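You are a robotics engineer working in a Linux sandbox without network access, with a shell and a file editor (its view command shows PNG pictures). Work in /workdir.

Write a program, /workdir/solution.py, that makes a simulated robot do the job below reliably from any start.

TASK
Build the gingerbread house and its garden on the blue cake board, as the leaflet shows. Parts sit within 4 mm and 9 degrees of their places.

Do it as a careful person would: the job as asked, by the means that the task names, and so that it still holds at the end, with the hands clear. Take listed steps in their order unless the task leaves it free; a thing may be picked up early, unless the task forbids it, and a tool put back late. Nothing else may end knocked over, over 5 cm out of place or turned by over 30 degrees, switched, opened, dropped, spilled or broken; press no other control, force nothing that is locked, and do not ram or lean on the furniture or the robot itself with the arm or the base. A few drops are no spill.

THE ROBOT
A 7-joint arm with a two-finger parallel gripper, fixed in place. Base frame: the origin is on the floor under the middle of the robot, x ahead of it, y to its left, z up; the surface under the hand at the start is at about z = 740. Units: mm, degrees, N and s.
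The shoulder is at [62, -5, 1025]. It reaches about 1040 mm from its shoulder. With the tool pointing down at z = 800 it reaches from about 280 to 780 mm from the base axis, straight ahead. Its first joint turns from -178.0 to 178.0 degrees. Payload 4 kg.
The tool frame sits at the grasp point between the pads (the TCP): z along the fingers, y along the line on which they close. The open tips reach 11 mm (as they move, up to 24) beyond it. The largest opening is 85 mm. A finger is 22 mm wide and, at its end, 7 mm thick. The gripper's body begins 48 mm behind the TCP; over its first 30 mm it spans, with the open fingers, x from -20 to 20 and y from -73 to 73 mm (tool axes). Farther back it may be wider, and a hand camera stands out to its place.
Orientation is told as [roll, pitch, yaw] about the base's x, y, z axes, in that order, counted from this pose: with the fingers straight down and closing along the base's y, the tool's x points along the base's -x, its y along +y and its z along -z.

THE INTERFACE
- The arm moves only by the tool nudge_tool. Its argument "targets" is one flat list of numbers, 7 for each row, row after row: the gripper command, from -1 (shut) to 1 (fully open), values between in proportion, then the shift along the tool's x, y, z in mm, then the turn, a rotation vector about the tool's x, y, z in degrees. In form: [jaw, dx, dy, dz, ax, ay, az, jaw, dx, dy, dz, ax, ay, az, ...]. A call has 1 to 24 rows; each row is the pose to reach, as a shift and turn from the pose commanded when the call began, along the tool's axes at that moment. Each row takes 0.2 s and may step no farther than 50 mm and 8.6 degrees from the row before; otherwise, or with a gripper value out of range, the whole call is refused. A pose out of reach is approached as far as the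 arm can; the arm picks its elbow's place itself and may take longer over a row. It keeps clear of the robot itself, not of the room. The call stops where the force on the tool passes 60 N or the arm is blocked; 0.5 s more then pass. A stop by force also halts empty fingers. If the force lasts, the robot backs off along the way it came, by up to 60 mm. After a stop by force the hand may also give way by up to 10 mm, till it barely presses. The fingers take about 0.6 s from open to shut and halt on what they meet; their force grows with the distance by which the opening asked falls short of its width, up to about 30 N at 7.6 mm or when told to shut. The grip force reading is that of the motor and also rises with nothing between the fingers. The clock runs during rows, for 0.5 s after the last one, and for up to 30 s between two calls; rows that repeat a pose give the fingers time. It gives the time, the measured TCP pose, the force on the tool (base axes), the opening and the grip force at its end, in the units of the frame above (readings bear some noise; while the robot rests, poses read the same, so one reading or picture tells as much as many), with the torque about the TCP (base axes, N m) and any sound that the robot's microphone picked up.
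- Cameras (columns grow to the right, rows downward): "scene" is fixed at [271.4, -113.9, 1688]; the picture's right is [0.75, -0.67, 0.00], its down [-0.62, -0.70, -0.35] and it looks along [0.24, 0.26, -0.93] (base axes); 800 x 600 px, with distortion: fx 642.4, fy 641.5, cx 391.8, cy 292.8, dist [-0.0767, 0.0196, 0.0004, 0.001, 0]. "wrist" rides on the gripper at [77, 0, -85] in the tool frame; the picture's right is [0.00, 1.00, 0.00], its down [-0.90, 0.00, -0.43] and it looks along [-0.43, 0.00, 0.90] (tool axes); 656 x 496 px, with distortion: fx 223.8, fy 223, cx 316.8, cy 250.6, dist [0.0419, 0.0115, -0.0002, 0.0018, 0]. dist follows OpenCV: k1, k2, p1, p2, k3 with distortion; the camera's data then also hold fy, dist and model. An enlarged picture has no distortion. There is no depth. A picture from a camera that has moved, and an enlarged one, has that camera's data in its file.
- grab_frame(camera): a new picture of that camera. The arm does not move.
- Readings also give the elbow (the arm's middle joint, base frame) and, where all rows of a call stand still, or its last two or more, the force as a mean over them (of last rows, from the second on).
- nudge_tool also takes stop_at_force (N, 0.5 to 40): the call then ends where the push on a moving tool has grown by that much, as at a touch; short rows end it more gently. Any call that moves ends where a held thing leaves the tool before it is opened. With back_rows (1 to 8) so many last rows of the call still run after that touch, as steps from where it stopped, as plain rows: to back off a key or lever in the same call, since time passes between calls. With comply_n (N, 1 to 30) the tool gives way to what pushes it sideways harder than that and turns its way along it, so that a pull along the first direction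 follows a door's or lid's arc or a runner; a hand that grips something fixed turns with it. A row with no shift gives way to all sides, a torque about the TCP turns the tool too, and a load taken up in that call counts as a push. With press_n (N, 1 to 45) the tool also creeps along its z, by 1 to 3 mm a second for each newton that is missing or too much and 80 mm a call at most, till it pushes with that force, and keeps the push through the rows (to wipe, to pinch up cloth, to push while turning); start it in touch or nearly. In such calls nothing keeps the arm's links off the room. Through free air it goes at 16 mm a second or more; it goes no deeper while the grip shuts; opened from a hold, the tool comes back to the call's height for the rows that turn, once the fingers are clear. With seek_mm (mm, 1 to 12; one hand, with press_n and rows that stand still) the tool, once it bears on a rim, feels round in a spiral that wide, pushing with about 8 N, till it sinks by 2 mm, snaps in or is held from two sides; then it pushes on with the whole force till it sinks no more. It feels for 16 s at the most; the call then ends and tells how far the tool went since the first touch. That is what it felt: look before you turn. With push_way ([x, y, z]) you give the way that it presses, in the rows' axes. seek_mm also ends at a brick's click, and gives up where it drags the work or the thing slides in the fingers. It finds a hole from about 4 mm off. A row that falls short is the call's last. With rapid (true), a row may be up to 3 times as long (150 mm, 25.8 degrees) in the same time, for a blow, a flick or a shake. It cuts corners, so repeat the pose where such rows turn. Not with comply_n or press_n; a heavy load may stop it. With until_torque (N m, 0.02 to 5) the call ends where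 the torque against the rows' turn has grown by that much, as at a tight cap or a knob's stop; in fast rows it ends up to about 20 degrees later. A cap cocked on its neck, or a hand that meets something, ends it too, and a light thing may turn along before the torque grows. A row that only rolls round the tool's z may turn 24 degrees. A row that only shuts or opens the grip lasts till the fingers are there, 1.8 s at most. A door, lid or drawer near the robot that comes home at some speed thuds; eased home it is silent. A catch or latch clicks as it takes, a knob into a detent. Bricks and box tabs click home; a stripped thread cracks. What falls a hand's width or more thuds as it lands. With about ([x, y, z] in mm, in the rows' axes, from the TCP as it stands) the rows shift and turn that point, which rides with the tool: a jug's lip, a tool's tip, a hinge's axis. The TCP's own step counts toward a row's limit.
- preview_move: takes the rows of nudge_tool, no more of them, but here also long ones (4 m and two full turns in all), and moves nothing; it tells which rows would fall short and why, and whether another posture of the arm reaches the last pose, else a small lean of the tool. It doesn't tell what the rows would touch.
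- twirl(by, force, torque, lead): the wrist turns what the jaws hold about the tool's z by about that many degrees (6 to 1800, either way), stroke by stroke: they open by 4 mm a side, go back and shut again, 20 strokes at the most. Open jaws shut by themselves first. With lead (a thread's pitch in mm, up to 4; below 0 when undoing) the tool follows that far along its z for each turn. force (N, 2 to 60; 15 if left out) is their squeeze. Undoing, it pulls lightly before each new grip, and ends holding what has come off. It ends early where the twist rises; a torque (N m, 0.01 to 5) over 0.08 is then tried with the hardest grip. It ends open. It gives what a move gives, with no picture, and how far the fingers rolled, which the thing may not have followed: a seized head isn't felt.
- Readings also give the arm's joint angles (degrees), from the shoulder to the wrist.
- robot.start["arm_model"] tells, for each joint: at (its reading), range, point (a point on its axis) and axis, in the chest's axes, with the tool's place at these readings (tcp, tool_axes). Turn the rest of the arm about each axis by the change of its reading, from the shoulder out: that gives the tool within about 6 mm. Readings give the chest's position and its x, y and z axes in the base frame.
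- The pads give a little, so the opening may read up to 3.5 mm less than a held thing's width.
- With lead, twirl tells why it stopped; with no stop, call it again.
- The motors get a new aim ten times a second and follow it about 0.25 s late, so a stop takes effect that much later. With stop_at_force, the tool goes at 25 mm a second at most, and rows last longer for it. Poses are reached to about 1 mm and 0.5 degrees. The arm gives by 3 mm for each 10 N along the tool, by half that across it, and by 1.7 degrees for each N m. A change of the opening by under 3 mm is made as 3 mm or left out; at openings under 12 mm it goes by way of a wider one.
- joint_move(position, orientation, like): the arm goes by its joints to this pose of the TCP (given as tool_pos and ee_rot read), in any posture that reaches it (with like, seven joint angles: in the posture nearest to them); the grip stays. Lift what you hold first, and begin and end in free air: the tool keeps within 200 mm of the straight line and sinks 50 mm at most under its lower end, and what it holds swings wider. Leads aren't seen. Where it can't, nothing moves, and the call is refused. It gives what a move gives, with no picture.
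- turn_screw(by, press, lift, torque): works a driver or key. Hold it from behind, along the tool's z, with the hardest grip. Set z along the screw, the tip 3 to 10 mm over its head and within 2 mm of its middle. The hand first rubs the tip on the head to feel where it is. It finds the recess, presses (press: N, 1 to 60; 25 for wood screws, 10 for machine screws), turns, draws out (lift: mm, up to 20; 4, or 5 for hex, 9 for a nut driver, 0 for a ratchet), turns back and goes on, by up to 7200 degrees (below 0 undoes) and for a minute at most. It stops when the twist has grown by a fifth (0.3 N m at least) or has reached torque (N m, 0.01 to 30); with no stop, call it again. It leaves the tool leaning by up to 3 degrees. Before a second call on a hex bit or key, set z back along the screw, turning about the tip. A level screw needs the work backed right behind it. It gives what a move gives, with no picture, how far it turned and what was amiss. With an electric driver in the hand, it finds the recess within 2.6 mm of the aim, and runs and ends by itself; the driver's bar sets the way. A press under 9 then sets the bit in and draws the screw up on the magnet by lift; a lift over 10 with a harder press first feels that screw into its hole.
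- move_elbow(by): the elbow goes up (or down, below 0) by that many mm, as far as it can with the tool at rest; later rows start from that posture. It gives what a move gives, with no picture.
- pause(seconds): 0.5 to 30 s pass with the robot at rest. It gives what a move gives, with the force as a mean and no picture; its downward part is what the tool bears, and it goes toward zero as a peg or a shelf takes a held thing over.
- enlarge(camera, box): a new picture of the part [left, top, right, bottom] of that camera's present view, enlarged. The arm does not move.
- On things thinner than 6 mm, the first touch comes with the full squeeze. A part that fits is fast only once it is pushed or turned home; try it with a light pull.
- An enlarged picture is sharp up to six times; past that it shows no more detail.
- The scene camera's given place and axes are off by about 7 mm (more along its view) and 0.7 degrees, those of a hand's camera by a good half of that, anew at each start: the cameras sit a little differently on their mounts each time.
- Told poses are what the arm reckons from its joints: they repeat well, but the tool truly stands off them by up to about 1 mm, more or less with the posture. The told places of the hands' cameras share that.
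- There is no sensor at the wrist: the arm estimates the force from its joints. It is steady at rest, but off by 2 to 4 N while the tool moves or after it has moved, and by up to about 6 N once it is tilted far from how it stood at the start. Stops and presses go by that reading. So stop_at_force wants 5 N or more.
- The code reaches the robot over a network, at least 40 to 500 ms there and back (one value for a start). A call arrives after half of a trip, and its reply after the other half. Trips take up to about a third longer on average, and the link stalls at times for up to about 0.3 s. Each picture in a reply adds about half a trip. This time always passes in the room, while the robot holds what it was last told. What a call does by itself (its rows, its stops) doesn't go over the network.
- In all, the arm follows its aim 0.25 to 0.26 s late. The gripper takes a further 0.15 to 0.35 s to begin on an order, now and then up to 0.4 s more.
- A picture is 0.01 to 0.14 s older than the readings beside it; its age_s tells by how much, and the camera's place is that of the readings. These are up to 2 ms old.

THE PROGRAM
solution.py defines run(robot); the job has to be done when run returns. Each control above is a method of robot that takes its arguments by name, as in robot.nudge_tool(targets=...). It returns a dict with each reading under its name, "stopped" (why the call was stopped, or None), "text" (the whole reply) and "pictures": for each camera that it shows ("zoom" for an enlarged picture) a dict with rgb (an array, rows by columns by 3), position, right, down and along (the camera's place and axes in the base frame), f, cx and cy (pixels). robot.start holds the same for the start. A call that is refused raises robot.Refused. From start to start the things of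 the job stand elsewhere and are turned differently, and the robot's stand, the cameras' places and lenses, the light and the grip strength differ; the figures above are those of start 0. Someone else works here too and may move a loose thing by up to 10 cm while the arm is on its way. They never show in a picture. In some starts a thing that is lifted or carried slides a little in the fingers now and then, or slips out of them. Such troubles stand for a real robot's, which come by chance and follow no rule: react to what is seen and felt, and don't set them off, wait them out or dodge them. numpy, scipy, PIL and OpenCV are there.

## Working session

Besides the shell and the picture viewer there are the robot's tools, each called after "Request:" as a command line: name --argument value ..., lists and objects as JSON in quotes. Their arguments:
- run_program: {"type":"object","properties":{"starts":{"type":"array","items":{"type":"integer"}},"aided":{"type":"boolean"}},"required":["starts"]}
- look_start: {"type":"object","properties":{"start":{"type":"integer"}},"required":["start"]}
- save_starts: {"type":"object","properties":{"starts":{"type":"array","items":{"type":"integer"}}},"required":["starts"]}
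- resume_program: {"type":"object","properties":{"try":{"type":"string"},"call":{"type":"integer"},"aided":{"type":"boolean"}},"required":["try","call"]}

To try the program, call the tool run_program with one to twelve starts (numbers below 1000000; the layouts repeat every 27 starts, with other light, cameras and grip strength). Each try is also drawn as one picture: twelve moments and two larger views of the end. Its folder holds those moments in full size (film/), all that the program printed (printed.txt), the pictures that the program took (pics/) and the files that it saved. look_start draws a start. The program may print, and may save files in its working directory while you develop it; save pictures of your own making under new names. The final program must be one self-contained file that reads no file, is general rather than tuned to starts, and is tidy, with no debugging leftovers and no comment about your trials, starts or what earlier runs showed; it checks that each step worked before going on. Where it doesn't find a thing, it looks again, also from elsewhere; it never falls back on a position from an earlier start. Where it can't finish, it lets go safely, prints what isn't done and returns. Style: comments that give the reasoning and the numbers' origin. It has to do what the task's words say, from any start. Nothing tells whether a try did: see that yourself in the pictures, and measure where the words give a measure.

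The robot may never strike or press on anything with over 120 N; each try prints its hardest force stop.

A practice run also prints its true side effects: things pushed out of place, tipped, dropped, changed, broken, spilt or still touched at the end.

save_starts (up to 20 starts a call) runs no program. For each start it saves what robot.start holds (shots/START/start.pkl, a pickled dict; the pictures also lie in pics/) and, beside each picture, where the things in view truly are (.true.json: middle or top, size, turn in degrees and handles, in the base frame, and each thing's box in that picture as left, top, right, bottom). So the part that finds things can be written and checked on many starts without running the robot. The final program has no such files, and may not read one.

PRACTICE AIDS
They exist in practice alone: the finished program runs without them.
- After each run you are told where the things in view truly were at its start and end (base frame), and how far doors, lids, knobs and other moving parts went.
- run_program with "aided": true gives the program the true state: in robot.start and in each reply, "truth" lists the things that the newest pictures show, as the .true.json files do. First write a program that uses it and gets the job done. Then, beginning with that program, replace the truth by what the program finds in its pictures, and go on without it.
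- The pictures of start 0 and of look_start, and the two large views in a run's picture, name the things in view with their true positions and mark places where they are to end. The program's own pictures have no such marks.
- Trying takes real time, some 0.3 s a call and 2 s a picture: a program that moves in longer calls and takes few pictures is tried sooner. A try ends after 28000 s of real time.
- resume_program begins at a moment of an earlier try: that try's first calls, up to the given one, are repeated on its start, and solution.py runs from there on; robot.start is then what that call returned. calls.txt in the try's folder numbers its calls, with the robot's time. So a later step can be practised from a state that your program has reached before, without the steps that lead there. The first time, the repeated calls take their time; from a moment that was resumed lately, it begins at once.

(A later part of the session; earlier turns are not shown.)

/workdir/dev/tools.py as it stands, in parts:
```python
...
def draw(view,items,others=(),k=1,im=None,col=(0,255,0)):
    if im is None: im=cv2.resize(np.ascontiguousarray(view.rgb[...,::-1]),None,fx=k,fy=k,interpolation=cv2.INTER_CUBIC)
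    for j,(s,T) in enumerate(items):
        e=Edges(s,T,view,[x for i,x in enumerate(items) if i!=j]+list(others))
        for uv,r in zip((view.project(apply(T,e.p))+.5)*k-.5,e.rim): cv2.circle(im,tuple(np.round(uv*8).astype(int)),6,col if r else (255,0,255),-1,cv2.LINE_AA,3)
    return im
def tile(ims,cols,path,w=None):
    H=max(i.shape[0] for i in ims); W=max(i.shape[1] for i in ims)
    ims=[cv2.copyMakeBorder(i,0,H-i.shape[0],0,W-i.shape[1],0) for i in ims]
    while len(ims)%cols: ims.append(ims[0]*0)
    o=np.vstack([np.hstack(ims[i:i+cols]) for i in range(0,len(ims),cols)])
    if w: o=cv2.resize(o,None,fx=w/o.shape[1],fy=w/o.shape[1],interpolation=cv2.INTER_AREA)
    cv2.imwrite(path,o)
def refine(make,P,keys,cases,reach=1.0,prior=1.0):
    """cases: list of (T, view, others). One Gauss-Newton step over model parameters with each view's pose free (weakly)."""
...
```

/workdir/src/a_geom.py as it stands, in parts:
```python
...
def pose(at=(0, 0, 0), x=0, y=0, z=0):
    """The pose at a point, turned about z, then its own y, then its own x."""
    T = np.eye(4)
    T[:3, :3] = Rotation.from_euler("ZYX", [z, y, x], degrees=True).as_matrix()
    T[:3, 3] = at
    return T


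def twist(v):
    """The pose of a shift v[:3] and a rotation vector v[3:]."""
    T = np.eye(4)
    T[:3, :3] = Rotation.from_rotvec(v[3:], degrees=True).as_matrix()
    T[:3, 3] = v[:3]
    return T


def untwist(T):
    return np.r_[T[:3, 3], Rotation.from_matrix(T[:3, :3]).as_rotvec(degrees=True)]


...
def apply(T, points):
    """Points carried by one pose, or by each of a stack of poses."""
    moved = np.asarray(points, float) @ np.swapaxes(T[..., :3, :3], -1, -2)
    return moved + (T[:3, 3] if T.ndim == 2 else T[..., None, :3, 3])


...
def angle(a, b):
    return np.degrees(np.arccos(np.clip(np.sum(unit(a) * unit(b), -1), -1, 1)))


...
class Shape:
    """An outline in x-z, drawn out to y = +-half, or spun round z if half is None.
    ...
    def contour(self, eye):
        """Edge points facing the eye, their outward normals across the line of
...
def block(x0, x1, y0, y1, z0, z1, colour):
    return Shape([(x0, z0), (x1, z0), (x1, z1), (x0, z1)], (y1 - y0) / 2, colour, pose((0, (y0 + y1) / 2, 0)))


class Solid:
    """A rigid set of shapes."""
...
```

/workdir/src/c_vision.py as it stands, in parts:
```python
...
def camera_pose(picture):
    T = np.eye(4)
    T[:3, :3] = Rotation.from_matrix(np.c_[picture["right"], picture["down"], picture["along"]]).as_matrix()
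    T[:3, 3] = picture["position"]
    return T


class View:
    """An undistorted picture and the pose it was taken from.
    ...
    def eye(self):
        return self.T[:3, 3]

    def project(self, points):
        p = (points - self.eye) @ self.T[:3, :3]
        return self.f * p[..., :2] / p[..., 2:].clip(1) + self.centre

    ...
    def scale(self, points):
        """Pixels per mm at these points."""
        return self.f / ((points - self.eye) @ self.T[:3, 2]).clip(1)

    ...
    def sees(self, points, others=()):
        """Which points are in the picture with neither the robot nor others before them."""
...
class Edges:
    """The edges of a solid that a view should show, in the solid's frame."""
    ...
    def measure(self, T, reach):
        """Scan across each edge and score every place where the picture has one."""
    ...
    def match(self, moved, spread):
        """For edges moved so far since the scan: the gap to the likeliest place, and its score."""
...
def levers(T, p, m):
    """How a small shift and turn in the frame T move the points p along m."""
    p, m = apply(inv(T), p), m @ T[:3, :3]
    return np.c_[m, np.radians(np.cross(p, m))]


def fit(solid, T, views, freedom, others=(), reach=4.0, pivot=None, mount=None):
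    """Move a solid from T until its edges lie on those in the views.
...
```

```bash
cd /workdir && cat dev/xbase.py dev/kin.py dev/xtra.py dev/rect.py dump.py mosaic.py
```

```text
import numpy as np, pickle, time
from scipy.spatial.transform import Rotation as Rot
R0=np.diag([-1.,1,-1])
def pose_of(r):
    T=np.eye(4); T[:3,:3]=Rot.from_euler('xyz',r['ee_rot'],degrees=True).as_matrix()@R0; T[:3,3]=r['tool_pos']; return T
def mk(p,yaw=0,pitch=0,roll=0):
    # yaw about z, then pitch about the tool's own y, roll about own x
    T=np.eye(4); T[:3,:3]=Rot.from_euler('z',yaw,degrees=True).as_matrix()@R0@Rot.from_euler('y',pitch,degrees=True).as_matrix()@Rot.from_euler('x',roll,degrees=True).as_matrix(); T[:3,3]=p; return T
class X:
    def __init__(s,robot):
        s.r=robot; s.last=robot.start; s.cmd=pose_of(robot.start); s.jaw=1; s.log=[]; s.n=0
    def go(s,*Ts,jaw=None,step=40,hold=1,**kw):
        if jaw is not None: s.jaw=jaw
        P=[]; A=s.cmd
        for B in Ts:
            rv=Rot.from_matrix(A[:3,:3].T@B[:3,:3]).as_rotvec()
            n=int(max(1,np.ceil(np.linalg.norm(B[:3,3]-A[:3,3])/step),np.ceil(np.degrees(np.linalg.norm(rv))/8)))
            for i in range(1,n+1):
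                T=np.eye(4); T[:3,:3]=A[:3,:3]@Rot.from_rotvec(rv*i/n).as_matrix(); T[:3,3]=A[:3,3]+(B[:3,3]-A[:3,3])*i/n; P.append(T)
            A=B
        P+= [P[-1]]*hold
        while P:
            C,P=P[:24],P[24:]; rows=[]
            for T in C:
                D=np.linalg.inv(s.cmd)@T; rows+=[s.jaw,*D[:3,3],*Rot.from_matrix(D[:3,:3]).as_rotvec(degrees=True)]
            s.last=s.r.nudge_tool(targets=[float(v) for v in rows],**kw); s.cmd=C[-1]
            M=pose_of(s.last); 
            plog('t',s.last['t'],'err',np.round(M[:3,3]-s.cmd[:3,3],2),np.round(Rot.from_matrix(M[:3,:3]@s.cmd[:3,:3].T).as_rotvec(degrees=True),2),'F',s.last['force'],'open',s.last['opening'],s.last['grasp_force'],'q',s.last['joint angles'],s.last['stopped'],list(s.last['pictures']))
            if s.last['stopped']: s.cmd=M; break
        return s.last
    def zoom(s,box,cam='wrist',tag=''):
        r=s.r.enlarge(camera=cam,box=[int(v) for v in box]); p=r['pictures']['zoom']
        s.log.append(dict(tag=tag,cam=cam,pic=p,T=pose_of(s.last),opening=s.last['opening'],truth=r.get('truth'))); return r
    def save(s): pickle.dump(s.log,open('log.pkl','wb'))
def plog(*a):
    with open('log.txt','a') as f: print(*a,file=f)
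import numpy as np
from scipy.spatial.transform import Rotation as Rot
class Kin:
    def __init__(s, start):
        m=start['arm_model']; C=np.array(start['chest axes']).T; c=np.array(start['chest position'])
        s.at=np.radians(m['at']); s.lo,s.hi=np.radians(m['range']).T
        s.axis=np.array(m['axis'])@C.T; s.axis/=np.linalg.norm(s.axis,axis=1)[:,None]; s.point=np.array(m['point'])@C.T+c
        s.tool=np.eye(4); s.tool[:3,:3]=Rot.from_matrix(C@np.array(m['tool_axes']).T).as_matrix(); s.tool[:3,3]=C@m['tcp']+c
        s.K=np.array([np.cross(np.eye(3),a) for a in s.axis])
    def fk(s,q):
        q=np.atleast_2d(q); n=len(q); R=np.tile(np.eye(3),(n,1,1)); t=np.zeros((n,3)); A=np.empty((n,7,3)); P=np.empty((n,7,3))
        for j in range(7):
            A[:,j]=R@s.axis[j]; P[:,j]=R@s.point[j]+t
            d=(q[:,j]-s.at[j])[:,None,None]
            R=R@(np.eye(3)+np.sin(d)*s.K[j]+(1-np.cos(d))*(s.K[j]@s.K[j])); t=P[:,j]-R@s.point[j]
        T=np.tile(np.eye(4),(n,1,1)); T[:,:3,:3]=R@s.tool[:3,:3]; T[:,:3,3]=R@s.tool[:3,3]+t
        return T,A,P
    def ik(s,T,q=None,iters=40):
        T=np.asarray(T).reshape(-1,4,4); n=len(T)
        if q is None:
            w=T[:,:3,3]-310*T[:,:3,2]-s.point[0]; az=np.arctan2(w[:,1],w[:,0])
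            q=np.tile(np.radians([0,35,0,75,0,70,0.]),(n,1)); q[:,0]=az
            F=s.fk(q)[0]; D=np.swapaxes(F[:,:3,:3],1,2)@T[:,:3,:3]
            q[:,6]=-np.arctan2(D[:,1,0]-D[:,0,1],D[:,0,0]+D[:,1,1])
        q=np.array(np.broadcast_to(q,(n,7)))
        lo,hi=s.lo+np.radians(8),s.hi-np.radians(8)
        for i in range(iters):
            F,A,P=s.fk(q)
            e=np.hstack([(T[:,:3,3]-F[:,:3,3])/300,Rot.from_matrix(T[:,:3,:3]@np.swapaxes(F[:,:3,:3],1,2)).as_rotvec()])
            J=np.concatenate([np.cross(A,F[:,None,:3,3]-P)/300,A],2).transpose(0,2,1)
            g=np.zeros_like(q); g[:,2]=-0.15*q[:,2]
            g+=np.clip(lo+.25-q,0,None)-np.clip(q-hi+.25,0,None)
            if i>=iters-8: g*=0
            e2=e-(J@g[...,None])[...,0]
            dq=g+(J.transpose(0,2,1)@np.linalg.solve(J@J.transpose(0,2,1)+1e-3*np.eye(6),e2[...,None]))[...,0]
            q=np.clip(q+dq*np.minimum(1,.4/np.abs(dq).max(1,keepdims=True).clip(1e-9)),lo,hi)
        return q,np.linalg.norm(e,axis=1)*300
CAM=np.eye(4); CAM[:3,3]=[77,0,-85]; _a=np.radians(25.5); CAM[:3,:3]=np.array([[0,1,0],[-np.cos(_a),0,-np.sin(_a)],[-np.sin(_a),0,np.cos(_a)]]).T
def lookat(p,yaw,pitch,dist,up=15):
    T=mk([0,0,0],yaw,pitch); d=T[:3,:3]@CAM[:3,:3]@[0,-np.sin(np.radians(up)),np.cos(np.radians(up))]
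    T[:3,3]=np.array(p)-dist*d-T[:3,:3]@CAM[:3,3]; return T
class Y(X):
    def __init__(s,robot):
        super().__init__(robot); s.k=Kin(robot.start); s.w=robot.start['pictures']['wrist']; s.sc=robot.start['pictures']['scene']
    def jm(s,T):
        q,e=s.k.ik(T)
        if e[0]>1: print('unreachable',T[:3,3],e); return False
        try: s.last=s.r.joint_move(position=T[:3,3].tolist(),orientation=Rot.from_matrix(T[:3,:3]@R0).as_euler('xyz',degrees=True).tolist(),like=np.degrees(q[0]).tolist())
        except s.r.Refused as ex: print('refused',ex); return False
        s.cmd=T.copy(); M=pose_of(s.last)
        plog('jm t',s.last['t'],'err',np.round(M[:3,3]-T[:3,3],2),np.round(Rot.from_matrix(M[:3,:3]@T[:3,:3].T).as_rotvec(degrees=True),2),'dq',np.round(s.last['joint angles']-np.degrees(q[0])),s.last['stopped'])
        return True
    def around(s,p,r,cam='wrist',tag=''):
        if cam=='wrist': C=pose_of(s.last)@CAM; c=s.w
        else: c=s.sc; C=np.eye(4); C[:3,:3]=np.array([c['right'],c['down'],c['along']]).T; C[:3,3]=c['position']
        v=C[:3,:3].T@(np.array(p)-C[:3,3]); u=c['f']*v[:2]/v[2]+[c['cx'],c['cy']]; h=c['f']*r/v[2]; H,W=c['rgb'].shape[:2]
        return s.zoom([max(0,u[0]-h*1.32),max(0,u[1]-h),min(W,u[0]+h*1.32),min(H,u[1]+h)],cam,tag)
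import sys,pickle,cv2,numpy as np
sys.path.insert(0,'/workdir/src')
from a_geom import *
def camT(p):
    T=np.eye(4); T[:3,:3]=Rotation.from_matrix(np.array([p['right'],p['down'],p['along']]).T).as_matrix(); T[:3,3]=p['position']; return T
def rect(p,C,F,x0,x1,y0,y1,res,grid=10,z=0):
    # plane = frame F's x-y at height z; image y up
    xs=np.arange(x0,x1,res); ys=np.arange(y1,y0,-res); G=np.stack([*np.meshgrid(xs,ys),np.full((len(ys),len(xs)),z)],-1)
    v=apply(inv(C)@F,G.reshape(-1,3)).reshape(G.shape); u=(p['f']*v[...,:2]/v[...,2:]+[p['cx'],p['cy']]).astype(np.float32)
    im=cv2.remap(np.ascontiguousarray(p['rgb'][...,::-1]),u[...,0],u[...,1],cv2.INTER_CUBIC)
    if grid:
        o=im.copy()
        for x in np.arange(np.ceil(x0/grid)*grid,x1,grid):
            c=int(round((x-x0)/res)); cv2.line(o,(c,0),(c,9999),(0,255,255),1); cv2.putText(im,'%d'%x,(c+2,12),0,.4,(0,0,0),1);cv2.putText(o,'%d'%x,(c+2,12),0,.4,(0,0,0),1)
        for y in np.arange(np.ceil(y0/grid)*grid,y1,grid):
            c=int(round((y1-y)/res)); cv2.line(o,(0,c),(9999,c),(0,255,255),1); cv2.putText(im,'%d'%y,(2,c-2),0,.4,(0,0,0),1);cv2.putText(o,'%d'%y,(2,c-2),0,.4,(0,0,0),1)
        im=cv2.addWeighted(im,.65,o,.35,0)
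    return im
import pickle,cv2,sys,os
d=sys.argv[1]
L=pickle.load(open(d+'/log.pkl','rb')); os.makedirs(d+'/v',exist_ok=True)
for i,e in enumerate(L): cv2.imwrite(d+'/v/%02d_%s.png'%(i,e['tag'].replace(' ','_')),e['pic']['rgb'][...,::-1])
import sys,cv2,numpy as np
out=sys.argv[1]; cols=int(sys.argv[2]); w=int(sys.argv[3]); fs=sys.argv[4:]
ims=[]
for f in fs:
    im=cv2.imread(f); h=w*3//4
    s=min(w/im.shape[1],h/im.shape[0]); im=cv2.resize(im,None,fx=s,fy=s,interpolation=cv2.INTER_AREA if s<1 else cv2.INTER_CUBIC)
    c=np.zeros((h,w,3),np.uint8); c[:im.shape[0],:im.shape[1]]=im[:h,:w]
    cv2.putText(c,f.split('/')[-1][:-4],(5,15),0,.5,(0,255,255),1); ims.append(c)
while len(ims)%cols: ims.append(np.zeros_like(ims[0]))
cv2.imwrite(out,np.vstack([np.hstack(ims[i:i+cols]) for i in range(0,len(ims),cols)]))
```

View /workdir/start0/pics/000_scene.png

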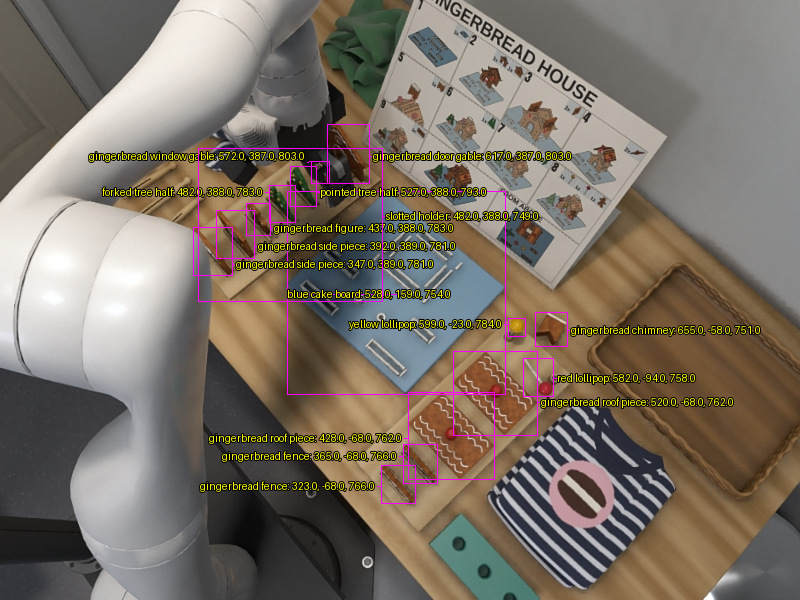

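View /workdir/runs/007_start16/v/06_leaflet.png

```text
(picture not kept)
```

```bash
cd /workdir && ls runs runs/007_start16/v runs/008_start16/v runs/010_start23/v runs/006_start6/v shots/0 shots/0/pics; python -c "
import json
d=json.load(open('shots/16/pics/000_scene.true.json'))
print(json.dumps(d)[:5000])"
```

```text
runs:
003_start0
004_start3
005_start6
006_start6
007_start16
008_start16
009_start16
010_start11
010_start23
011_start19
011_start23
011_start7

runs/006_start6/v:
00_gripyz.png
01_gripyz.png
02_gripyz.png
03_board.png
04_board.png
05_board.png
06_board.png
07_board.png
08_board.png
09_board.png
10_board.png
11_board.png
12_board.png
13_board.png
14_board.png
15_board.png
16_board.png
17_board.png
18_board.png
19_board.png
20_board.png
21_board.png
22_board.png

runs/007_start16/v:
00_board.png
01_slotted.png
02_board.png
03_board.png
04_board.png
05_board.png
06_leaflet.png
07_flat.png
08_flat.png
09_flat.png
10_flat.png
11_flat.png
12_flat.png
13_flat.png
14_flat.png
15_slotted.png
16_slotted.png
17_slotted.png
18_slotted.png
19_slotted.png
20_slotted.png
21_slotted.png
22_slotted.png
23_pre_side.png
24_grip_side.png
25_held_side.png
26_show_side.png
27_pre_figure.png
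28_grip_figure.png
29_held_figure.png
30_show_figure.png
31_pre_forked.png
32_grip_forked.png
33_held_forked.png
34_show_forked.png
35_pre_pointed.png
36_grip_pointed.png
37_held_pointed.png
38_show_pointed.png
39_pre_window.png
40_grip_window.png
41_held_window.png
42_show_window.png
43_pre_door.png
44_grip_door.png
45_held_door.png
46_show_door.png
47_pre_fence.png
48_grip_fence.png
49_held_fence.png

runs/008_start16/v:
00_grip_side.png
01_show_side.png
02_grip_side.png
03_grip_figure.png
04_show_figure.png
05_grip_forked.png
06_show_forked.png
07_grip_pointed.png
08_grip_window.png
09_grip_door.png
10_grip_fence.png
11_show_fence.png
12_grip_fence.png

shots/0:
pics
start.pkl

shots/0/pics:
000_scene.json
000_scene.png
000_scene.true.json
000_wrist.json
000_wrist.png
000_wrist.true.json
{"time_s": 0.0, "things": [{"name": "blue cake board", "centre": [537.0, 121.0, 754.0], "size": [260.0, 235.0, 28.0], "yaw": -88.0, "tilt": 0, "foot_top_z": [740.0, 768.0], "box": [295, 182, 471, 343]}, {"name": "gingerbread window gable", "centre": [603.0, 338.0, 803.0], "size": [133.0, 7.0, 106.0], "yaw": -90.0, "tilt": 0, "foot_top_z": [750.0, 856.0], "box": [233, 262, 296, 311]}, {"name": "gingerbread door gable", "centre": [648.0, 338.0, 803.0], "size": [133.0, 7.0, 106.0], "yaw": -90.0, "tilt": 0, "foot_top_z": [750.0, 856.0], "box": [220, 245, 283, 294]}, {"name": "gingerbread side piece", "centre": [378.0, 338.0, 781.0], "size": [69.0, 7.0, 62.0], "yaw": -90.0, "tilt": 0, "foot_top_z": [750.0, 812.0], "box": [319, 370, 356, 402]}, {"name": "gingerbread side piece", "centre": [423.0, 338.0, 781.0], "size": [69.0, 7.0, 62.0], "yaw": -90.0, "tilt": 0, "foot_top_z": [750.0, 812.0], "box": [304, 349, 342, 381]}, {"name": "gingerbread roof piece", "centre": [496.0, -112.0, 762.0], "size":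 [69.0, 108.0, 25.0], "yaw": 1.0, "tilt": 0, "foot_top_z": [750.0, 775.0], "box": [455, 182, 516, 235]}, {"name": "gingerbread roof piece", "centre": [588.0, -111.0, 762.0], "size": [69.0, 108.0, 25.0], "yaw": 1.0, "tilt": 0, "foot_top_z": [750.0, 775.0], "box": [426, 154, 486, 204]}, {"name": "gingerbread chimney", "centre": [666.0, -109.0, 768.0], "size": [32.0, 22.0, 36.0], "yaw": -89.0, "tilt": 0, "foot_top_z": [750.0, 786.0], "box": [423, 136, 442, 161]}, {"name": "forked tree half", "centre": [513.0, 338.0, 783.0], "size": [58.0, 7.0, 66.0], "yaw": -90.0, "tilt": 0, "foot_top_z": [750.0, 816.0], "box": [284, 317, 311, 341]}, {"name": "pointed tree half", "centre": [558.0, 338.0, 793.0], "size": [58.0, 7.0, 86.0], "yaw": -90.0, "tilt": 0, "foot_top_z": [750.0, 836.0], "box": [270, 297, 298, 322]}, {"name": "gingerbread figure", "centre": [468.0, 338.0, 783.0], "size": [50.0, 7.0, 67.0], "yaw": -90.0, "tilt": 0, "foot_top_z": [750.0, 817.0], "box": [296, 336, 321, 357]}, {"name": "red lollipop", "centre": [666.0, -157.0, 784.0], "size": [22.0, 22.0, 67.0], "yaw": -89.0, "tilt": 3, "foot_top_z": [749.0, 818.0], "box": [447, 121, 458, 141]}, {"name": "yellow lollipop", "centre": [667.0, -64.0, 784.0], "size": [22.0, 22.0, 67.0], "yaw": -89.0, "tilt": 3, "foot_top_z": [749.0, 818.0], "box": [411, 143, 422, 163]}, {"name": "gingerbread fence", "centre": [391.0, -114.0, 766.0], "size": [64.0, 7.0, 33.0], "yaw": -89.0, "tilt": 0, "foot_top_z": [750.0, 783.0], "box": [507, 230, 536, 256]}, {"name": "gingerbread fence", "centre": [433.0, -113.0, 766.0], "size": [64.0, 7.0, 33.0], "yaw": -89.0, "tilt": 0, "foot_top_z": [750.0, 783.0], "box": [493, 215, 521, 241]}, {"name": "peg block", "centre": [380.0, -280.0, 760.0], "size": [150.0, 60.0, 40.0], "yaw": -90.0, "tilt": 0, "foot_top_z":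 [740.0, 780.0], "box": [544, 170, 622, 238]}]}ls: cannot access 'runs/010_start23/v': No such file or directory
```

```bash
cd /workdir && cat > dev/boardfit2.py <<'EOF'
from tools import *
P=dict(W=130,D=117.5,t=12,oy=5.8,gi=4.09,go=7.64,h=9.73,cw=1.45,ch=1.72,hy=58.43,gy=39.32,gl=33.24,gs=52.5,sw=2.83,sl=7.47,sh=8,sx=44.47,slen=25,tx=-88.85,ty=-26.48,tl=29.16,tg=8.19,ts=30.33,fx=82.8,fy=-24.48,fl=19.06,fs=20.22,nx=72.7,ny=-93.09,nl=32.19,ns=33.34,kx=24.26,ky=-52.79,kh=19.75,kr0=7.96,kr1=5.89,kr2=3.76)
for k in ('hy','ty','fy','ny','ky'): P[k]-=5.8
P['oy']=0
def make(P):
    globals().update(P)
    S=[block(-W,W,-D,D,-t,0,'blue')]
    def rails(at,half):
        for s in (90,-90): S.append(Shape([(gi,0),(go,0),(go,h),(gi+cw,h),(gi,h-ch)],half,'white',at@pose(z=s)))
    def stops(at,x):
        for s in (0,180): S.append(Shape([(x,0),(x+sw,0),(x+sw,sh-.5),(x+sw-.5,sh),(x+.5,sh),(x,sh-.5)],sl,'white',at@pose(z=s)))
    for s in (-1,1):
        a=pose((0,hy+s*gy,0)); rails(a,gl); stops(a,gs); rails(pose((s*sx,hy,0),z=90),slen)
        a=pose((s*nx,ny,0)); rails(a,nl); stops(a,ns); rails(pose((tx+s*(tl+tg)/2,ty,0)),(tl-tg)/2)
        S.append(Shape([(2.8,0),(kr0,0),(kr1,kh),(kr2,kh),(2.8,kh-4)],None,'white',pose((s*kx,ky,0))))
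    stops(pose((tx,ty,0)),ts); a=pose((fx,fy,0)); rails(a,fl); stops(a,fs)
    return Solid(S)
if __name__=='__main__':
  sets=[]
  for run,T in (('006_start6',pose((578,205.8,752.5),z=-87.66)),('007_start16',pose((537,121,753),z=-88.2))):
    L=[e for e in pickle.load(open(f'runs/{run}/log.pkl','rb')) if e['tag']=='board' and e['cam']=='wrist']
    sets.append([T,[View(e['pic'],camera_pose(e['pic'])) for e in L],np.eye(4)])
  N=12
  for it in range(N):
    S=make(P); cases=[]
    for st in sets:
        T,V,M=st; t0=time.time(); f=fit(S,T,V,[5,5,3,.05,.05,3],reach=6 if it==0 else 2,mount=[4,4,4,.5,.5,.5]); st[0]=f.T; st[2]=M@f.mount
        print(round(time.time()-t0,1),np.round(untwist(f.T),2),np.round(untwist(st[2]),2),round(f.quality,2))
        for v in V:
            v.T=v.T@f.mount; g=fit(S,f.T,[v],[1,1,1,.2,.2,.2],reach=1.5); cases.append((g.T,v,[],[.5,.5,.5,.1,.1,.1]))
            if it==N-1: print('   ',np.round(untwist(inv(f.T)@g.T),2),round(g.quality,2))
    P,sd=refine(make,P,[k for k in P if k not in('W','D','oy')],cases,reach=2.5 if it<3 else 1)
  print({k:round(float(v),2) for k,v in P.items()})
  pickle.dump([(s[0],s[2]) for s in sets],open('dev/cal.pkl','wb'))
  tile([draw(cases[i][1],[(S,cases[i][0])],k=1.4) for i in (2,3,7,21)],2,'pics/a.png')
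EOF
time python dev/boardfit2.py
```

```text
3.7 [ 5.7804e+02  2.0580e+02  7.5263e+02 -4.0000e-02 -1.5000e-01 -8.7680e+01] [ 0.2  -1.87  6.6  -0.11  0.17  0.01] 0.84
0.9 [ 5.3701e+02  1.2099e+02  7.5299e+02  0.0000e+00  2.0000e-02 -8.8250e+01] [-1.53 -0.45 -1.95  0.24  0.06 -0.17] 0.85
2.6 [ 5.7809e+02  2.0581e+02  7.5264e+02 -6.0000e-02 -1.5000e-01 -8.7660e+01] [ 0.17 -1.86  6.65 -0.1   0.18 -0.01] 0.87
0.6 [ 5.3705e+02  1.2099e+02  7.5310e+02 -1.0000e-02  4.0000e-02 -8.8210e+01] [-1.55 -0.37 -2.03  0.25  0.07 -0.21] 0.87
2.6 [ 5.7811e+02  2.0581e+02  7.5264e+02 -7.0000e-02 -1.4000e-01 -8.7650e+01] [ 0.17 -1.87  6.65 -0.1   0.19 -0.02] 0.88
0.7 [ 5.3708e+02  1.2099e+02  7.5312e+02 -2.0000e-02  6.0000e-02 -8.8190e+01] [-1.56 -0.34 -2.03  0.26  0.08 -0.22] 0.89
2.5 [ 5.7812e+02  2.0581e+02  7.5263e+02 -8.0000e-02 -1.4000e-01 -8.7650e+01] [ 0.17 -1.87  6.66 -0.1   0.19 -0.02] 0.89
0.7 [ 5.3709e+02  1.2099e+02  7.5310e+02 -2.0000e-02  7.0000e-02 -8.8180e+01] [-1.57 -0.33 -2.02  0.26  0.08 -0.23] 0.9
2.5 [ 5.7813e+02  2.0581e+02  7.5257e+02 -8.0000e-02 -1.3000e-01 -8.7650e+01] [ 0.17 -1.89  6.69 -0.11  0.18 -0.01] 0.88
0.7 [ 5.3710e+02  1.2099e+02  7.5307e+02 -3.0000e-02  8.0000e-02 -8.8180e+01] [-1.58 -0.4  -2.    0.24  0.09 -0.23] 0.88
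2.5 [ 5.7813e+02  2.0580e+02  7.5257e+02 -9.0000e-02 -1.3000e-01 -8.7660e+01] [ 0.18 -1.91  6.68 -0.11  0.18 -0.01] 0.87
0.7 [ 5.3711e+02  1.2099e+02  7.5306e+02 -3.0000e-02  8.0000e-02 -8.8170e+01] [-1.6  -0.44 -2.    0.24  0.09 -0.25] 0.88
2.6 [ 5.7814e+02  2.0581e+02  7.5259e+02 -9.0000e-02 -1.3000e-01 -8.7660e+01] [ 0.18 -1.91  6.65 -0.11  0.18 -0.01] 0.87
0.7 [ 5.3711e+02  1.2099e+02  7.5308e+02 -4.0000e-02  8.0000e-02 -8.8170e+01] [-1.6  -0.46 -2.02  0.23  0.1  -0.25] 0.87
2.7 [ 5.7814e+02  2.0580e+02  7.5263e+02 -9.0000e-02 -1.2000e-01 -8.7660e+01] [ 0.18 -1.91  6.61 -0.12  0.18 -0.  ] 0.87
0.7 [ 5.3711e+02  1.2099e+02  7.5311e+02 -4.0000e-02  8.0000e-02 -8.8170e+01] [-1.6  -0.47 -2.06  0.23  0.1  -0.25] 0.87
2.8 [ 5.7814e+02  2.0580e+02  7.5268e+02 -9.0000e-02 -1.3000e-01 -8.7660e+01] [ 0.18 -1.91  6.55 -0.12  0.18 -0.  ] 0.87
0.7 [ 5.3711e+02  1.2099e+02  7.5315e+02 -4.0000e-02  8.0000e-02 -8.8170e+01] [-1.6  -0.47 -2.11  0.22  0.09 -0.25] 0.87
2.9 [ 5.7814e+02  2.0581e+02  7.5277e+02 -9.0000e-02 -1.3000e-01 -8.7660e+01] [ 0.18 -1.9   6.47 -0.12  0.18 -0.  ] 0.86
0.7 [ 5.3711e+02  1.2099e+02  7.5322e+02 -4.0000e-02  8.0000e-02 -8.8170e+01] [-1.6  -0.47 -2.19  0.22  0.1  -0.25] 0.86
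2.6 [ 5.7814e+02  2.0581e+02  7.5287e+02 -9.0000e-02 -1.3000e-01 -8.7660e+01] [ 0.18 -1.89  6.36 -0.13  0.18 -0.  ] 0.85
0.7 [ 5.3710e+02  1.2099e+02  7.5331e+02 -4.0000e-02  8.0000e-02 -8.8170e+01] [-1.6  -0.46 -2.28  0.22  0.1  -0.25] 0.86
2.7 [ 5.7813e+02  2.0581e+02  7.5302e+02 -9.0000e-02 -1.3000e-01 -8.7660e+01] [ 0.18 -1.87  6.21 -0.13  0.18 -0.  ] 0.84
    [ 0.04 -0.04  0.09  0.03  0.02 -0.01] 0.81
    [-0.09  0.01  0.29  0.02  0.06  0.01] 0.84
    [-0.1  -0.01  0.2   0.03  0.    0.  ] 0.83
    [-0.14 -0.05  0.26  0.02 -0.01  0.01] 0.8
    [-0.03 -0.04  0.48  0.07  0.01  0.02] 0.83
    [-0.07 -0.14 -0.56  0.   -0.09 -0.01] 0.88
    [ 0.07  0.18  0.22 -0.03  0.05  0.02] 0.85
    [-0.14  0.1   0.04 -0.02  0.01  0.01] 0.84
    [ 0.01  0.16 -0.19  0.13 -0.01  0.02] 0.8
    [-0.01  0.11 -0.01 -0.03  0.04  0.02] 0.83
    [ 0.09  0.13  0.14 -0.   -0.03  0.02] 0.81
    [-0.09 -0.06 -0.14  0.01 -0.   -0.03] 0.86
    [ 0.01  0.07 -0.08  0.   -0.04 -0.01] 0.85
    [ 0.12 -0.24 -0.1   0.01 -0.05 -0.01] 0.85
    [ 0.22 -0.05  0.06 -0.02 -0.    0.02] 0.83
    [ 0.22 -0.03 -0.07  0.01 -0.02 -0.01] 0.85
    [ 0.23 -0.06 -0.11  0.01  0.01 -0.  ] 0.84
    [-0.01  0.08  0.05 -0.02  0.06 -0.02] 0.81
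    [-0.06 -0.26 -0.22  0.06 -0.   -0.02] 0.84
    [-0.21  0.13 -0.14 -0.08  0.06  0.05] 0.91
0.7 [ 5.3710e+02  1.2099e+02  7.5343e+02 -3.0000e-02  7.0000e-02 -8.8170e+01] [-1.6  -0.45 -2.41  0.21  0.09 -0.25] 0.86
    [0.05 0.03 0.19 0.04 0.03 0.02] 0.84
    [-0.06  0.01 -0.16 -0.03 -0.04  0.03] 0.88
    [ 0.02 -0.06  0.19  0.01 -0.01 -0.01] 0.85
    [-0.01  0.03 -0.22 -0.03  0.03 -0.04] 0.86
{'W': 130.0, 'D': 117.5, 't': 12.0, 'oy': 0.0, 'gi': 4.06, 'go': 7.64, 'h': 9.2, 'cw': 1.47, 'ch': 1.85, 'hy': 52.68, 'gy': 39.44, 'gl': 33.33, 'gs': 53.15, 'sw': 2.42, 'sl': 7.57, 'sh': 7.53, 'sx': 44.58, 'slen': 25.07, 'tx': -89.15, 'ty': -32.47, 'tl': 29.33, 'tg': 8.28, 'ts': 30.65, 'fx': 83.07, 'fy': -30.45, 'fl': 19.04, 'fs': 20.56, 'nx': 72.95, 'ny': -99.21, 'nl': 32.3, 'ns': 33.68, 'kx': 24.29, 'ky': -58.72, 'kh': 14.51, 'kr0': 7.94, 'kr1': 6.56, 'kr2': 4.02}
real	2m18.332s
user	3m2.259s
sys	0m2.105s
```

```bash
cd /workdir && cat > /tmp/t.py <<'EOF'
import sys; sys.path.insert(0,'/workdir/dev')
from boardfit2 import *
import boardfit2 as B
P={'W': 130.0, 'D': 117.5, 't': 12.0, 'oy': 0.0, 'gi': 4.1, 'go': 7.6, 'h': 10, 'cw': 1.5, 'ch': 2, 'hy': 52.6, 'gy': 39.4, 'gl': 33.3, 'gs': 53.0, 'sw': 3, 'sl': 7.6, 'sh': 8, 'sx': 44.5, 'slen': 25.0, 'tx': -89, 'ty': -32.4, 'tl': 29.3, 'tg': 8.3, 'ts': 30.4, 'fx': 83.0, 'fy': -30.4, 'fl': 19.0, 'fs': 20.3, 'nx': 73, 'ny': -99.2, 'nl': 32.3, 'ns': 33.4, 'kx': 24.3, 'ky': -58.7, 'kh': 16, 'kr0': 8, 'kr1': 6.3, 'kr2': 4.0}
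S=make(P)
L=[e for e in pickle.load(open('runs/006_start6/log.pkl','rb')) if e['tag']=='board' and e['cam']=='wrist']
V=[View(e['pic'],camera_pose(e['pic'])) for e in L]
f=fit(S,pose((578,205.8,752.5),z=-87.66),V,[5,5,3,.05,.05,3],reach=6,mount=[4,4,4,.5,.5,.5]); print(np.round(untwist(f.T),2),np.round(untwist(f.mount),2),f.quality)
ims=[]
for v in V: v.T=v.T@f.mount
c=apply(f.T,[24.3,-58.7,8])
sc=[(v.scale(c),angle(v.eye-c,Z),i) for i,v in enumerate(V) if v.sees(c[None],[])[0]]
print(np.round(sc,1))
for s,a,i in sorted(sc,key=lambda x:-x[0]*np.sin(np.radians(x[1])))[:6]:
    v=V[i]; im=draw(v,[(S,f.T)],k=5); u=(v.project(c)*5).astype(int); im=cv2.copyMakeBorder(im,300,300,300,300,0); ims.append(im[u[1]+100:u[1]+500,u[0]+50:u[0]+550])
tile(ims,3,'pics/a.png')
EOF
python /tmp/t.py
```

```text
[ 5.7814e+02  2.0581e+02  7.5248e+02 -3.0000e-02 -1.7000e-01 -8.7690e+01] [ 0.21 -1.75  6.34 -0.1   0.16  0.03] 0.8421649095092552
[[ 2.  15.4  0. ]
 [ 1.9 15.7  1. ]
 [ 4.  15.7  3. ]
 [ 2.  29.6  5. ]
 [ 1.8 16.   6. ]
 [ 1.7 16.4  7. ]
 [ 4.2 16.5  9. ]
 [ 1.6 38.8 11. ]
 [ 1.7 16.6 12. ]
 [ 1.8 16.4 13. ]
 [ 4.3 16.3 15. ]
 [ 1.7 39.5 17. ]
 [ 1.9 15.8 18. ]
 [ 2.2 21.8 19. ]]
```

View /workdir/pics/a.png

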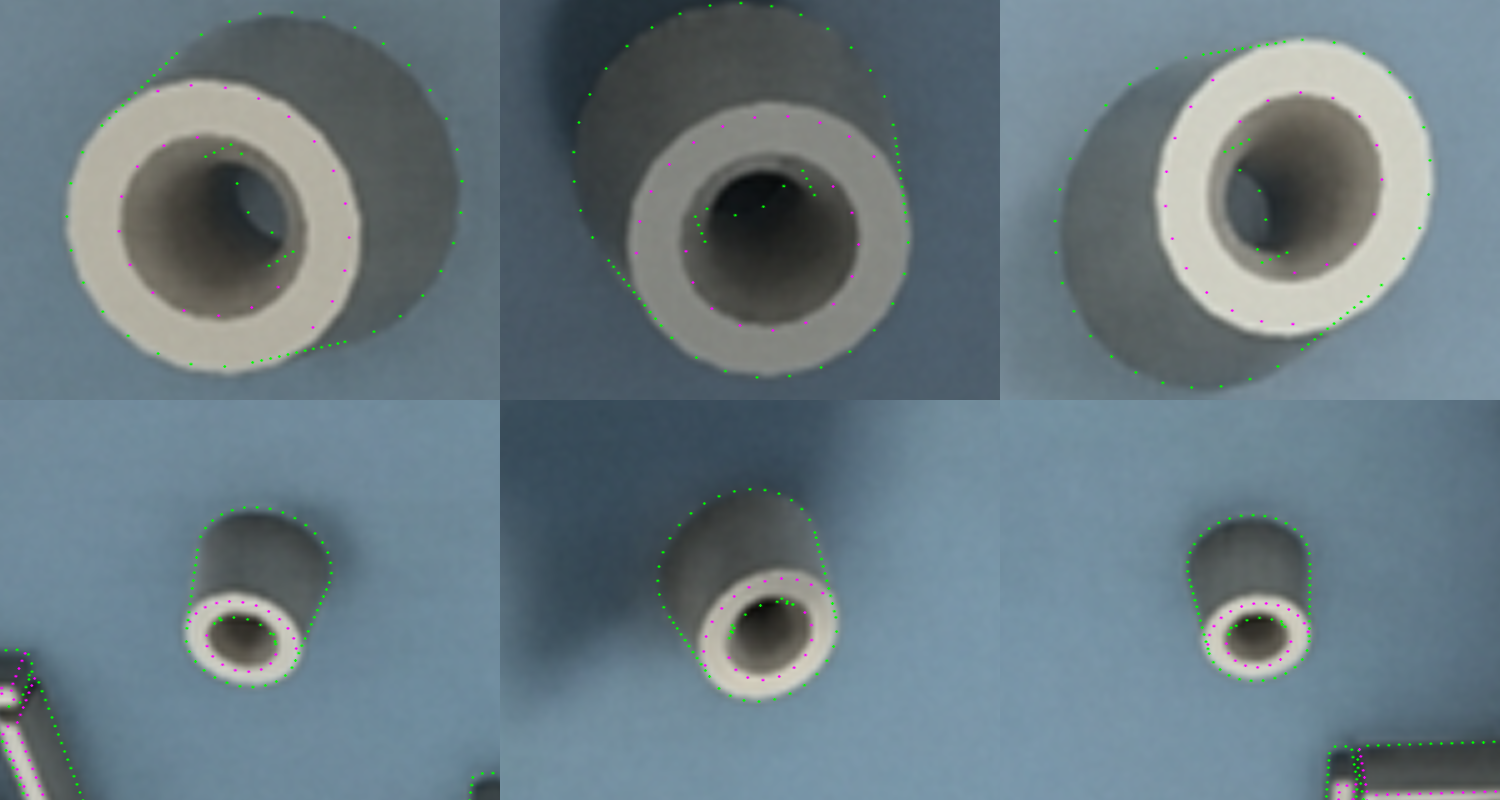

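```bash
cd /workdir && cat >> dev/tools.py <<'EOF'

from scipy.spatial import cKDTree
def bundle(make,P,keys,groups,mounts,reach=1.0,prior=2.0,fixmount=False):
    """groups: list of dict(T, free, views=[(view, mount id)], others). mounts: dict id->sd (views are corrected in place)."""
    S=make(P); Ss=[make({**P,k:P[k]+.02}) for k in keys]; nk=len(keys); ids=list(mounts)
    n=nk+6*len(groups)+6*len(ids)
    H=np.diag(1/np.r_[np.full(nk,prior),np.concatenate([g['free'] for g in groups]),np.concatenate([mounts[i] for i in ids]) if ids else []].astype(float)**2); b=np.zeros(n); Q=[]
    for gi,g in enumerate(groups):
        T=g['T']
        for v,mid in g['views']:
            e=Edges(S,T,v,g.get('others',[]))
            if len(e.p)<5: continue
            e.measure(T,reach); gap,sc=e.match(np.zeros(len(e.p)),reach*.5); eye=apply(inv(T),v.eye)
            J=np.zeros((len(e.p),n))
            for j,s2 in enumerate(Ss):
                c=[s.contour(eye) for s in s2.shapes]; p2=np.concatenate([a[0] for a in c]); m2=np.concatenate([a[1] for a in c])
                d,i=cKDTree(np.c_[p2,m2*3]).query(np.c_[e.p,e.m*3]); x=np.sum((p2[i]-e.p)*e.m,1)/.02; x[(d>2.2)|(abs(x)>2.5)]=0; J[:,j]=x
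            J[:,nk+6*gi:nk+6*gi+6]=levers(np.eye(4),e.p,e.m)
            K=-levers(v.T,apply(T,e.p),e.m@T[:3,:3].T)
            if mid in ids: o=nk+6*len(groups)+6*ids.index(mid); J[:,o:o+6]=K
            w=sc/(.2**2+e.pixel**2)/(1+(gap/(reach*.5))**2)**2
            A=(K.T*w)@K+np.diag(1/np.array([v.wobble]*3+[.05]*3)**2); B=(J.T*w)@K
            H+=(J.T*w)@J-B@np.linalg.solve(A,B.T); b+=(J.T*w)@gap-B@np.linalg.solve(A,(K.T*w)@gap)
            Q.append((((abs(gap)<np.maximum(.4,e.pixel))&(sc>.1))[e.rim]).mean())
    d=np.linalg.solve(H,b); sd=np.sqrt(np.diag(np.linalg.inv(H)))
    for gi,g in enumerate(groups): g['T']=g['T']@twist(d[nk+6*gi:nk+6*gi+6])
    M={i:twist(d[nk+6*len(groups)+6*k:][:6]) for k,i in enumerate(ids)}
    for v,mid in {id(v):(v,mid) for g in groups for v,mid in g['views']}.values():
        if mid in M: v.T=v.T@M[mid]
    return {**P,**{k:P[k]+x for k,x in zip(keys,d)}},dict(zip(keys,sd)),M,np.mean(Q)
def rnd(P): return {k:round(float(v),2) for k,v in P.items()}
np.set_printoptions(suppress=True,linewidth=200)
EOF
cat > dev/boardfit3.py <<'EOF'
from boardfit2 import *
P={'W': 130.0, 'D': 117.5, 't': 13.0, 'gi': 4.06, 'go': 7.64, 'h': 9.2, 'cw': 1.47, 'ch': 1.85, 'hy': 52.68, 'gy': 39.44, 'gl': 33.33, 'gs': 53.15, 'sw': 2.42, 'sl': 7.57, 'sh': 7.53, 'sx': 44.58, 'slen': 25.07, 'tx': -89.15, 'ty': -32.47, 'tl': 29.33, 'tg': 8.28, 'ts': 30.65, 'fx': 83.07, 'fy': -30.45, 'fl': 19.04, 'fs': 20.56, 'nx': 72.95, 'ny': -99.21, 'nl': 32.3, 'ns': 33.68, 'kx': 24.29, 'ky': -58.72, 'kh': 14.51, 'kr0': 7.94, 'kr1': 6.56, 'kr2': 4.02}
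G=[]; MM={}
for (run,tags),(T,M) in zip((('006_start6',['board']),('007_start16',['board','flat','slotted'])),pickle.load(open('dev/cal.pkl','rb'))):
    L=[e for e in pickle.load(open(f'runs/{run}/log.pkl','rb')) if e['tag'] in tags and e['cam']=='wrist']
    G.append(dict(T=T,free=[5,5,5,.05,.05,3],views=[(View(e['pic'],camera_pose(e['pic'])@M),run) for e in L])); MM[run]=M
for it in range(7):
    P,sd,M,q=bundle(make,P,[k for k in P if k not in 'WD'],G,{r:[4,4,4,.5,.5,.5] for r in MM},reach=1.5 if it<3 else .8)
    for r in MM: MM[r]=MM[r]@M[r]
    print(round(q,3),[np.round(untwist(g['T']),2) for g in G],[np.round(untwist(m),2) for m in MM.values()],rnd({k:P[k] for k in ('t','h','kh','sh')}))
print(rnd(P)); print(rnd(sd))
pickle.dump([(g['T'],m) for g,m in zip(G,MM.values())],open('dev/cal2.pkl','wb'))
EOF
time python dev/boardfit3.py
```

```text
0.608 [array([578.12, 205.8 , 753.27,  -0.07,  -0.13, -87.66]), array([537.07, 120.95, 753.38,  -0.04,   0.07, -88.17])] [array([ 0.17, -1.75,  6.  , -0.12,  0.18,  0.  ]), array([-1.69, -0.49, -2.18,  0.22,  0.11, -0.24])] {'t': 12.4, 'h': 9.34, 'kh': 14.7, 'sh': 7.6}
0.617 [array([578.12, 205.8 , 753.18,  -0.07,  -0.14, -87.66]), array([537.06, 120.92, 753.36,  -0.04,   0.07, -88.17])] [array([ 0.16, -1.74,  6.1 , -0.12,  0.19, -0.  ]), array([-1.69, -0.44, -2.06,  0.24,  0.1 , -0.24])] {'t': 12.29, 'h': 9.45, 'kh': 14.79, 'sh': 7.68}
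0.63 [array([578.12, 205.8 , 753.08,  -0.06,  -0.14, -87.65]), array([537.07, 120.9 , 753.3 ,  -0.04,   0.07, -88.17])] [array([ 0.16, -1.74,  6.19, -0.11,  0.19, -0.01]), array([-1.7 , -0.41, -1.97,  0.25,  0.1 , -0.24])] {'t': 12.29, 'h': 9.53, 'kh': 14.86, 'sh': 7.75}
0.635 [array([578.12, 205.8 , 753.03,  -0.06,  -0.14, -87.66]), array([537.07, 120.91, 753.35,  -0.05,   0.07, -88.17])] [array([ 0.18, -1.75,  6.24, -0.11,  0.18, -0.  ]), array([-1.66, -0.39, -2.02,  0.25,  0.1 , -0.24])] {'t': 12.25, 'h': 9.54, 'kh': 14.82, 'sh': 7.76}
0.63 [array([578.13, 205.8 , 753.06,  -0.06,  -0.14, -87.66]), array([537.07, 120.91, 753.39,  -0.05,   0.07, -88.17])] [array([ 0.19, -1.75,  6.22, -0.11,  0.18,  0.  ]), array([-1.64, -0.39, -2.06,  0.24,  0.1 , -0.24])] {'t': 12.27, 'h': 9.52, 'kh': 14.78, 'sh': 7.74}
0.626 [array([578.13, 205.8 , 753.12,  -0.06,  -0.13, -87.66]), array([537.07, 120.9 , 753.43,  -0.05,   0.07, -88.17])] [array([ 0.19, -1.73,  6.16, -0.11,  0.18,  0.  ]), array([-1.63, -0.39, -2.1 ,  0.24,  0.1 , -0.24])] {'t': 12.31, 'h': 9.47, 'kh': 14.73, 'sh': 7.7}
0.622 [array([578.13, 205.8 , 753.19,  -0.06,  -0.14, -87.67]), array([537.06, 120.89, 753.47,  -0.05,   0.07, -88.17])] [array([ 0.19, -1.72,  6.09, -0.11,  0.18,  0.01]), array([-1.61, -0.4 , -2.14,  0.24,  0.09, -0.24])] {'t': 12.37, 'h': 9.4, 'kh': 14.68, 'sh': 7.65}
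{'W': 130.0, 'D': 117.5, 't': 12.37, 'gi': 4.08, 'go': 7.65, 'h': 9.4, 'cw': 1.45, 'ch': 1.78, 'hy': 52.62, 'gy': 39.39, 'gl': 33.29, 'gs': 53.12, 'sw': 2.41, 'sl': 7.56, 'sh': 7.65, 'sx': 44.53, 'slen': 25.03, 'tx': -89.09, 'ty': -32.44, 'tl': 29.32, 'tg': 8.29, 'ts': 30.63, 'fx': 83.04, 'fy': -30.42, 'fl': 18.99, 'fs': 20.53, 'nx': 72.91, 'ny': -99.11, 'nl': 32.28, 'ns': 33.64, 'kx': 24.26, 'ky': -58.67, 'kh': 14.68, 'kr0': 7.88, 'kr1': 6.56, 'kr2': 4.01}
{'t': 0.36, 'gi': 0.01, 'go': 0.01, 'h': 0.04, 'cw': 0.01, 'ch': 0.03, 'hy': 0.03, 'gy': 0.01, 'gl': 0.02, 'gs': 0.02, 'sw': 0.03, 'sl': 0.02, 'sh': 0.06, 'sx': 0.01, 'slen': 0.03, 'tx': 0.03, 'ty': 0.03, 'tl': 0.06, 'tg': 0.05, 'ts': 0.03, 'fx': 0.03, 'fy': 0.03, 'fl': 0.06, 'fs': 0.03, 'nx': 0.02, 'ny': 0.03, 'nl': 0.03, 'ns': 0.02, 'kx': 0.02, 'ky': 0.04, 'kh': 0.09, 'kr0': 0.03, 'kr1': 0.02, 'kr2': 0.04}
real	1m6.476s
user	1m30.420s
sys	0m0.632s
```

```bash
cd /workdir && python mosaic.py pics/a.png 3 600 runs/007_start16/v/{38,42,46}_*.png runs/008_start16/v/{01,06,11}_*.png && python mosaic.py pics/b.png 4 450 runs/007_start16/v/{07,08,09,10,11,12,13,14,15,16,17,18,19,20,21,22}_*.png
```

```text
(no output)
```

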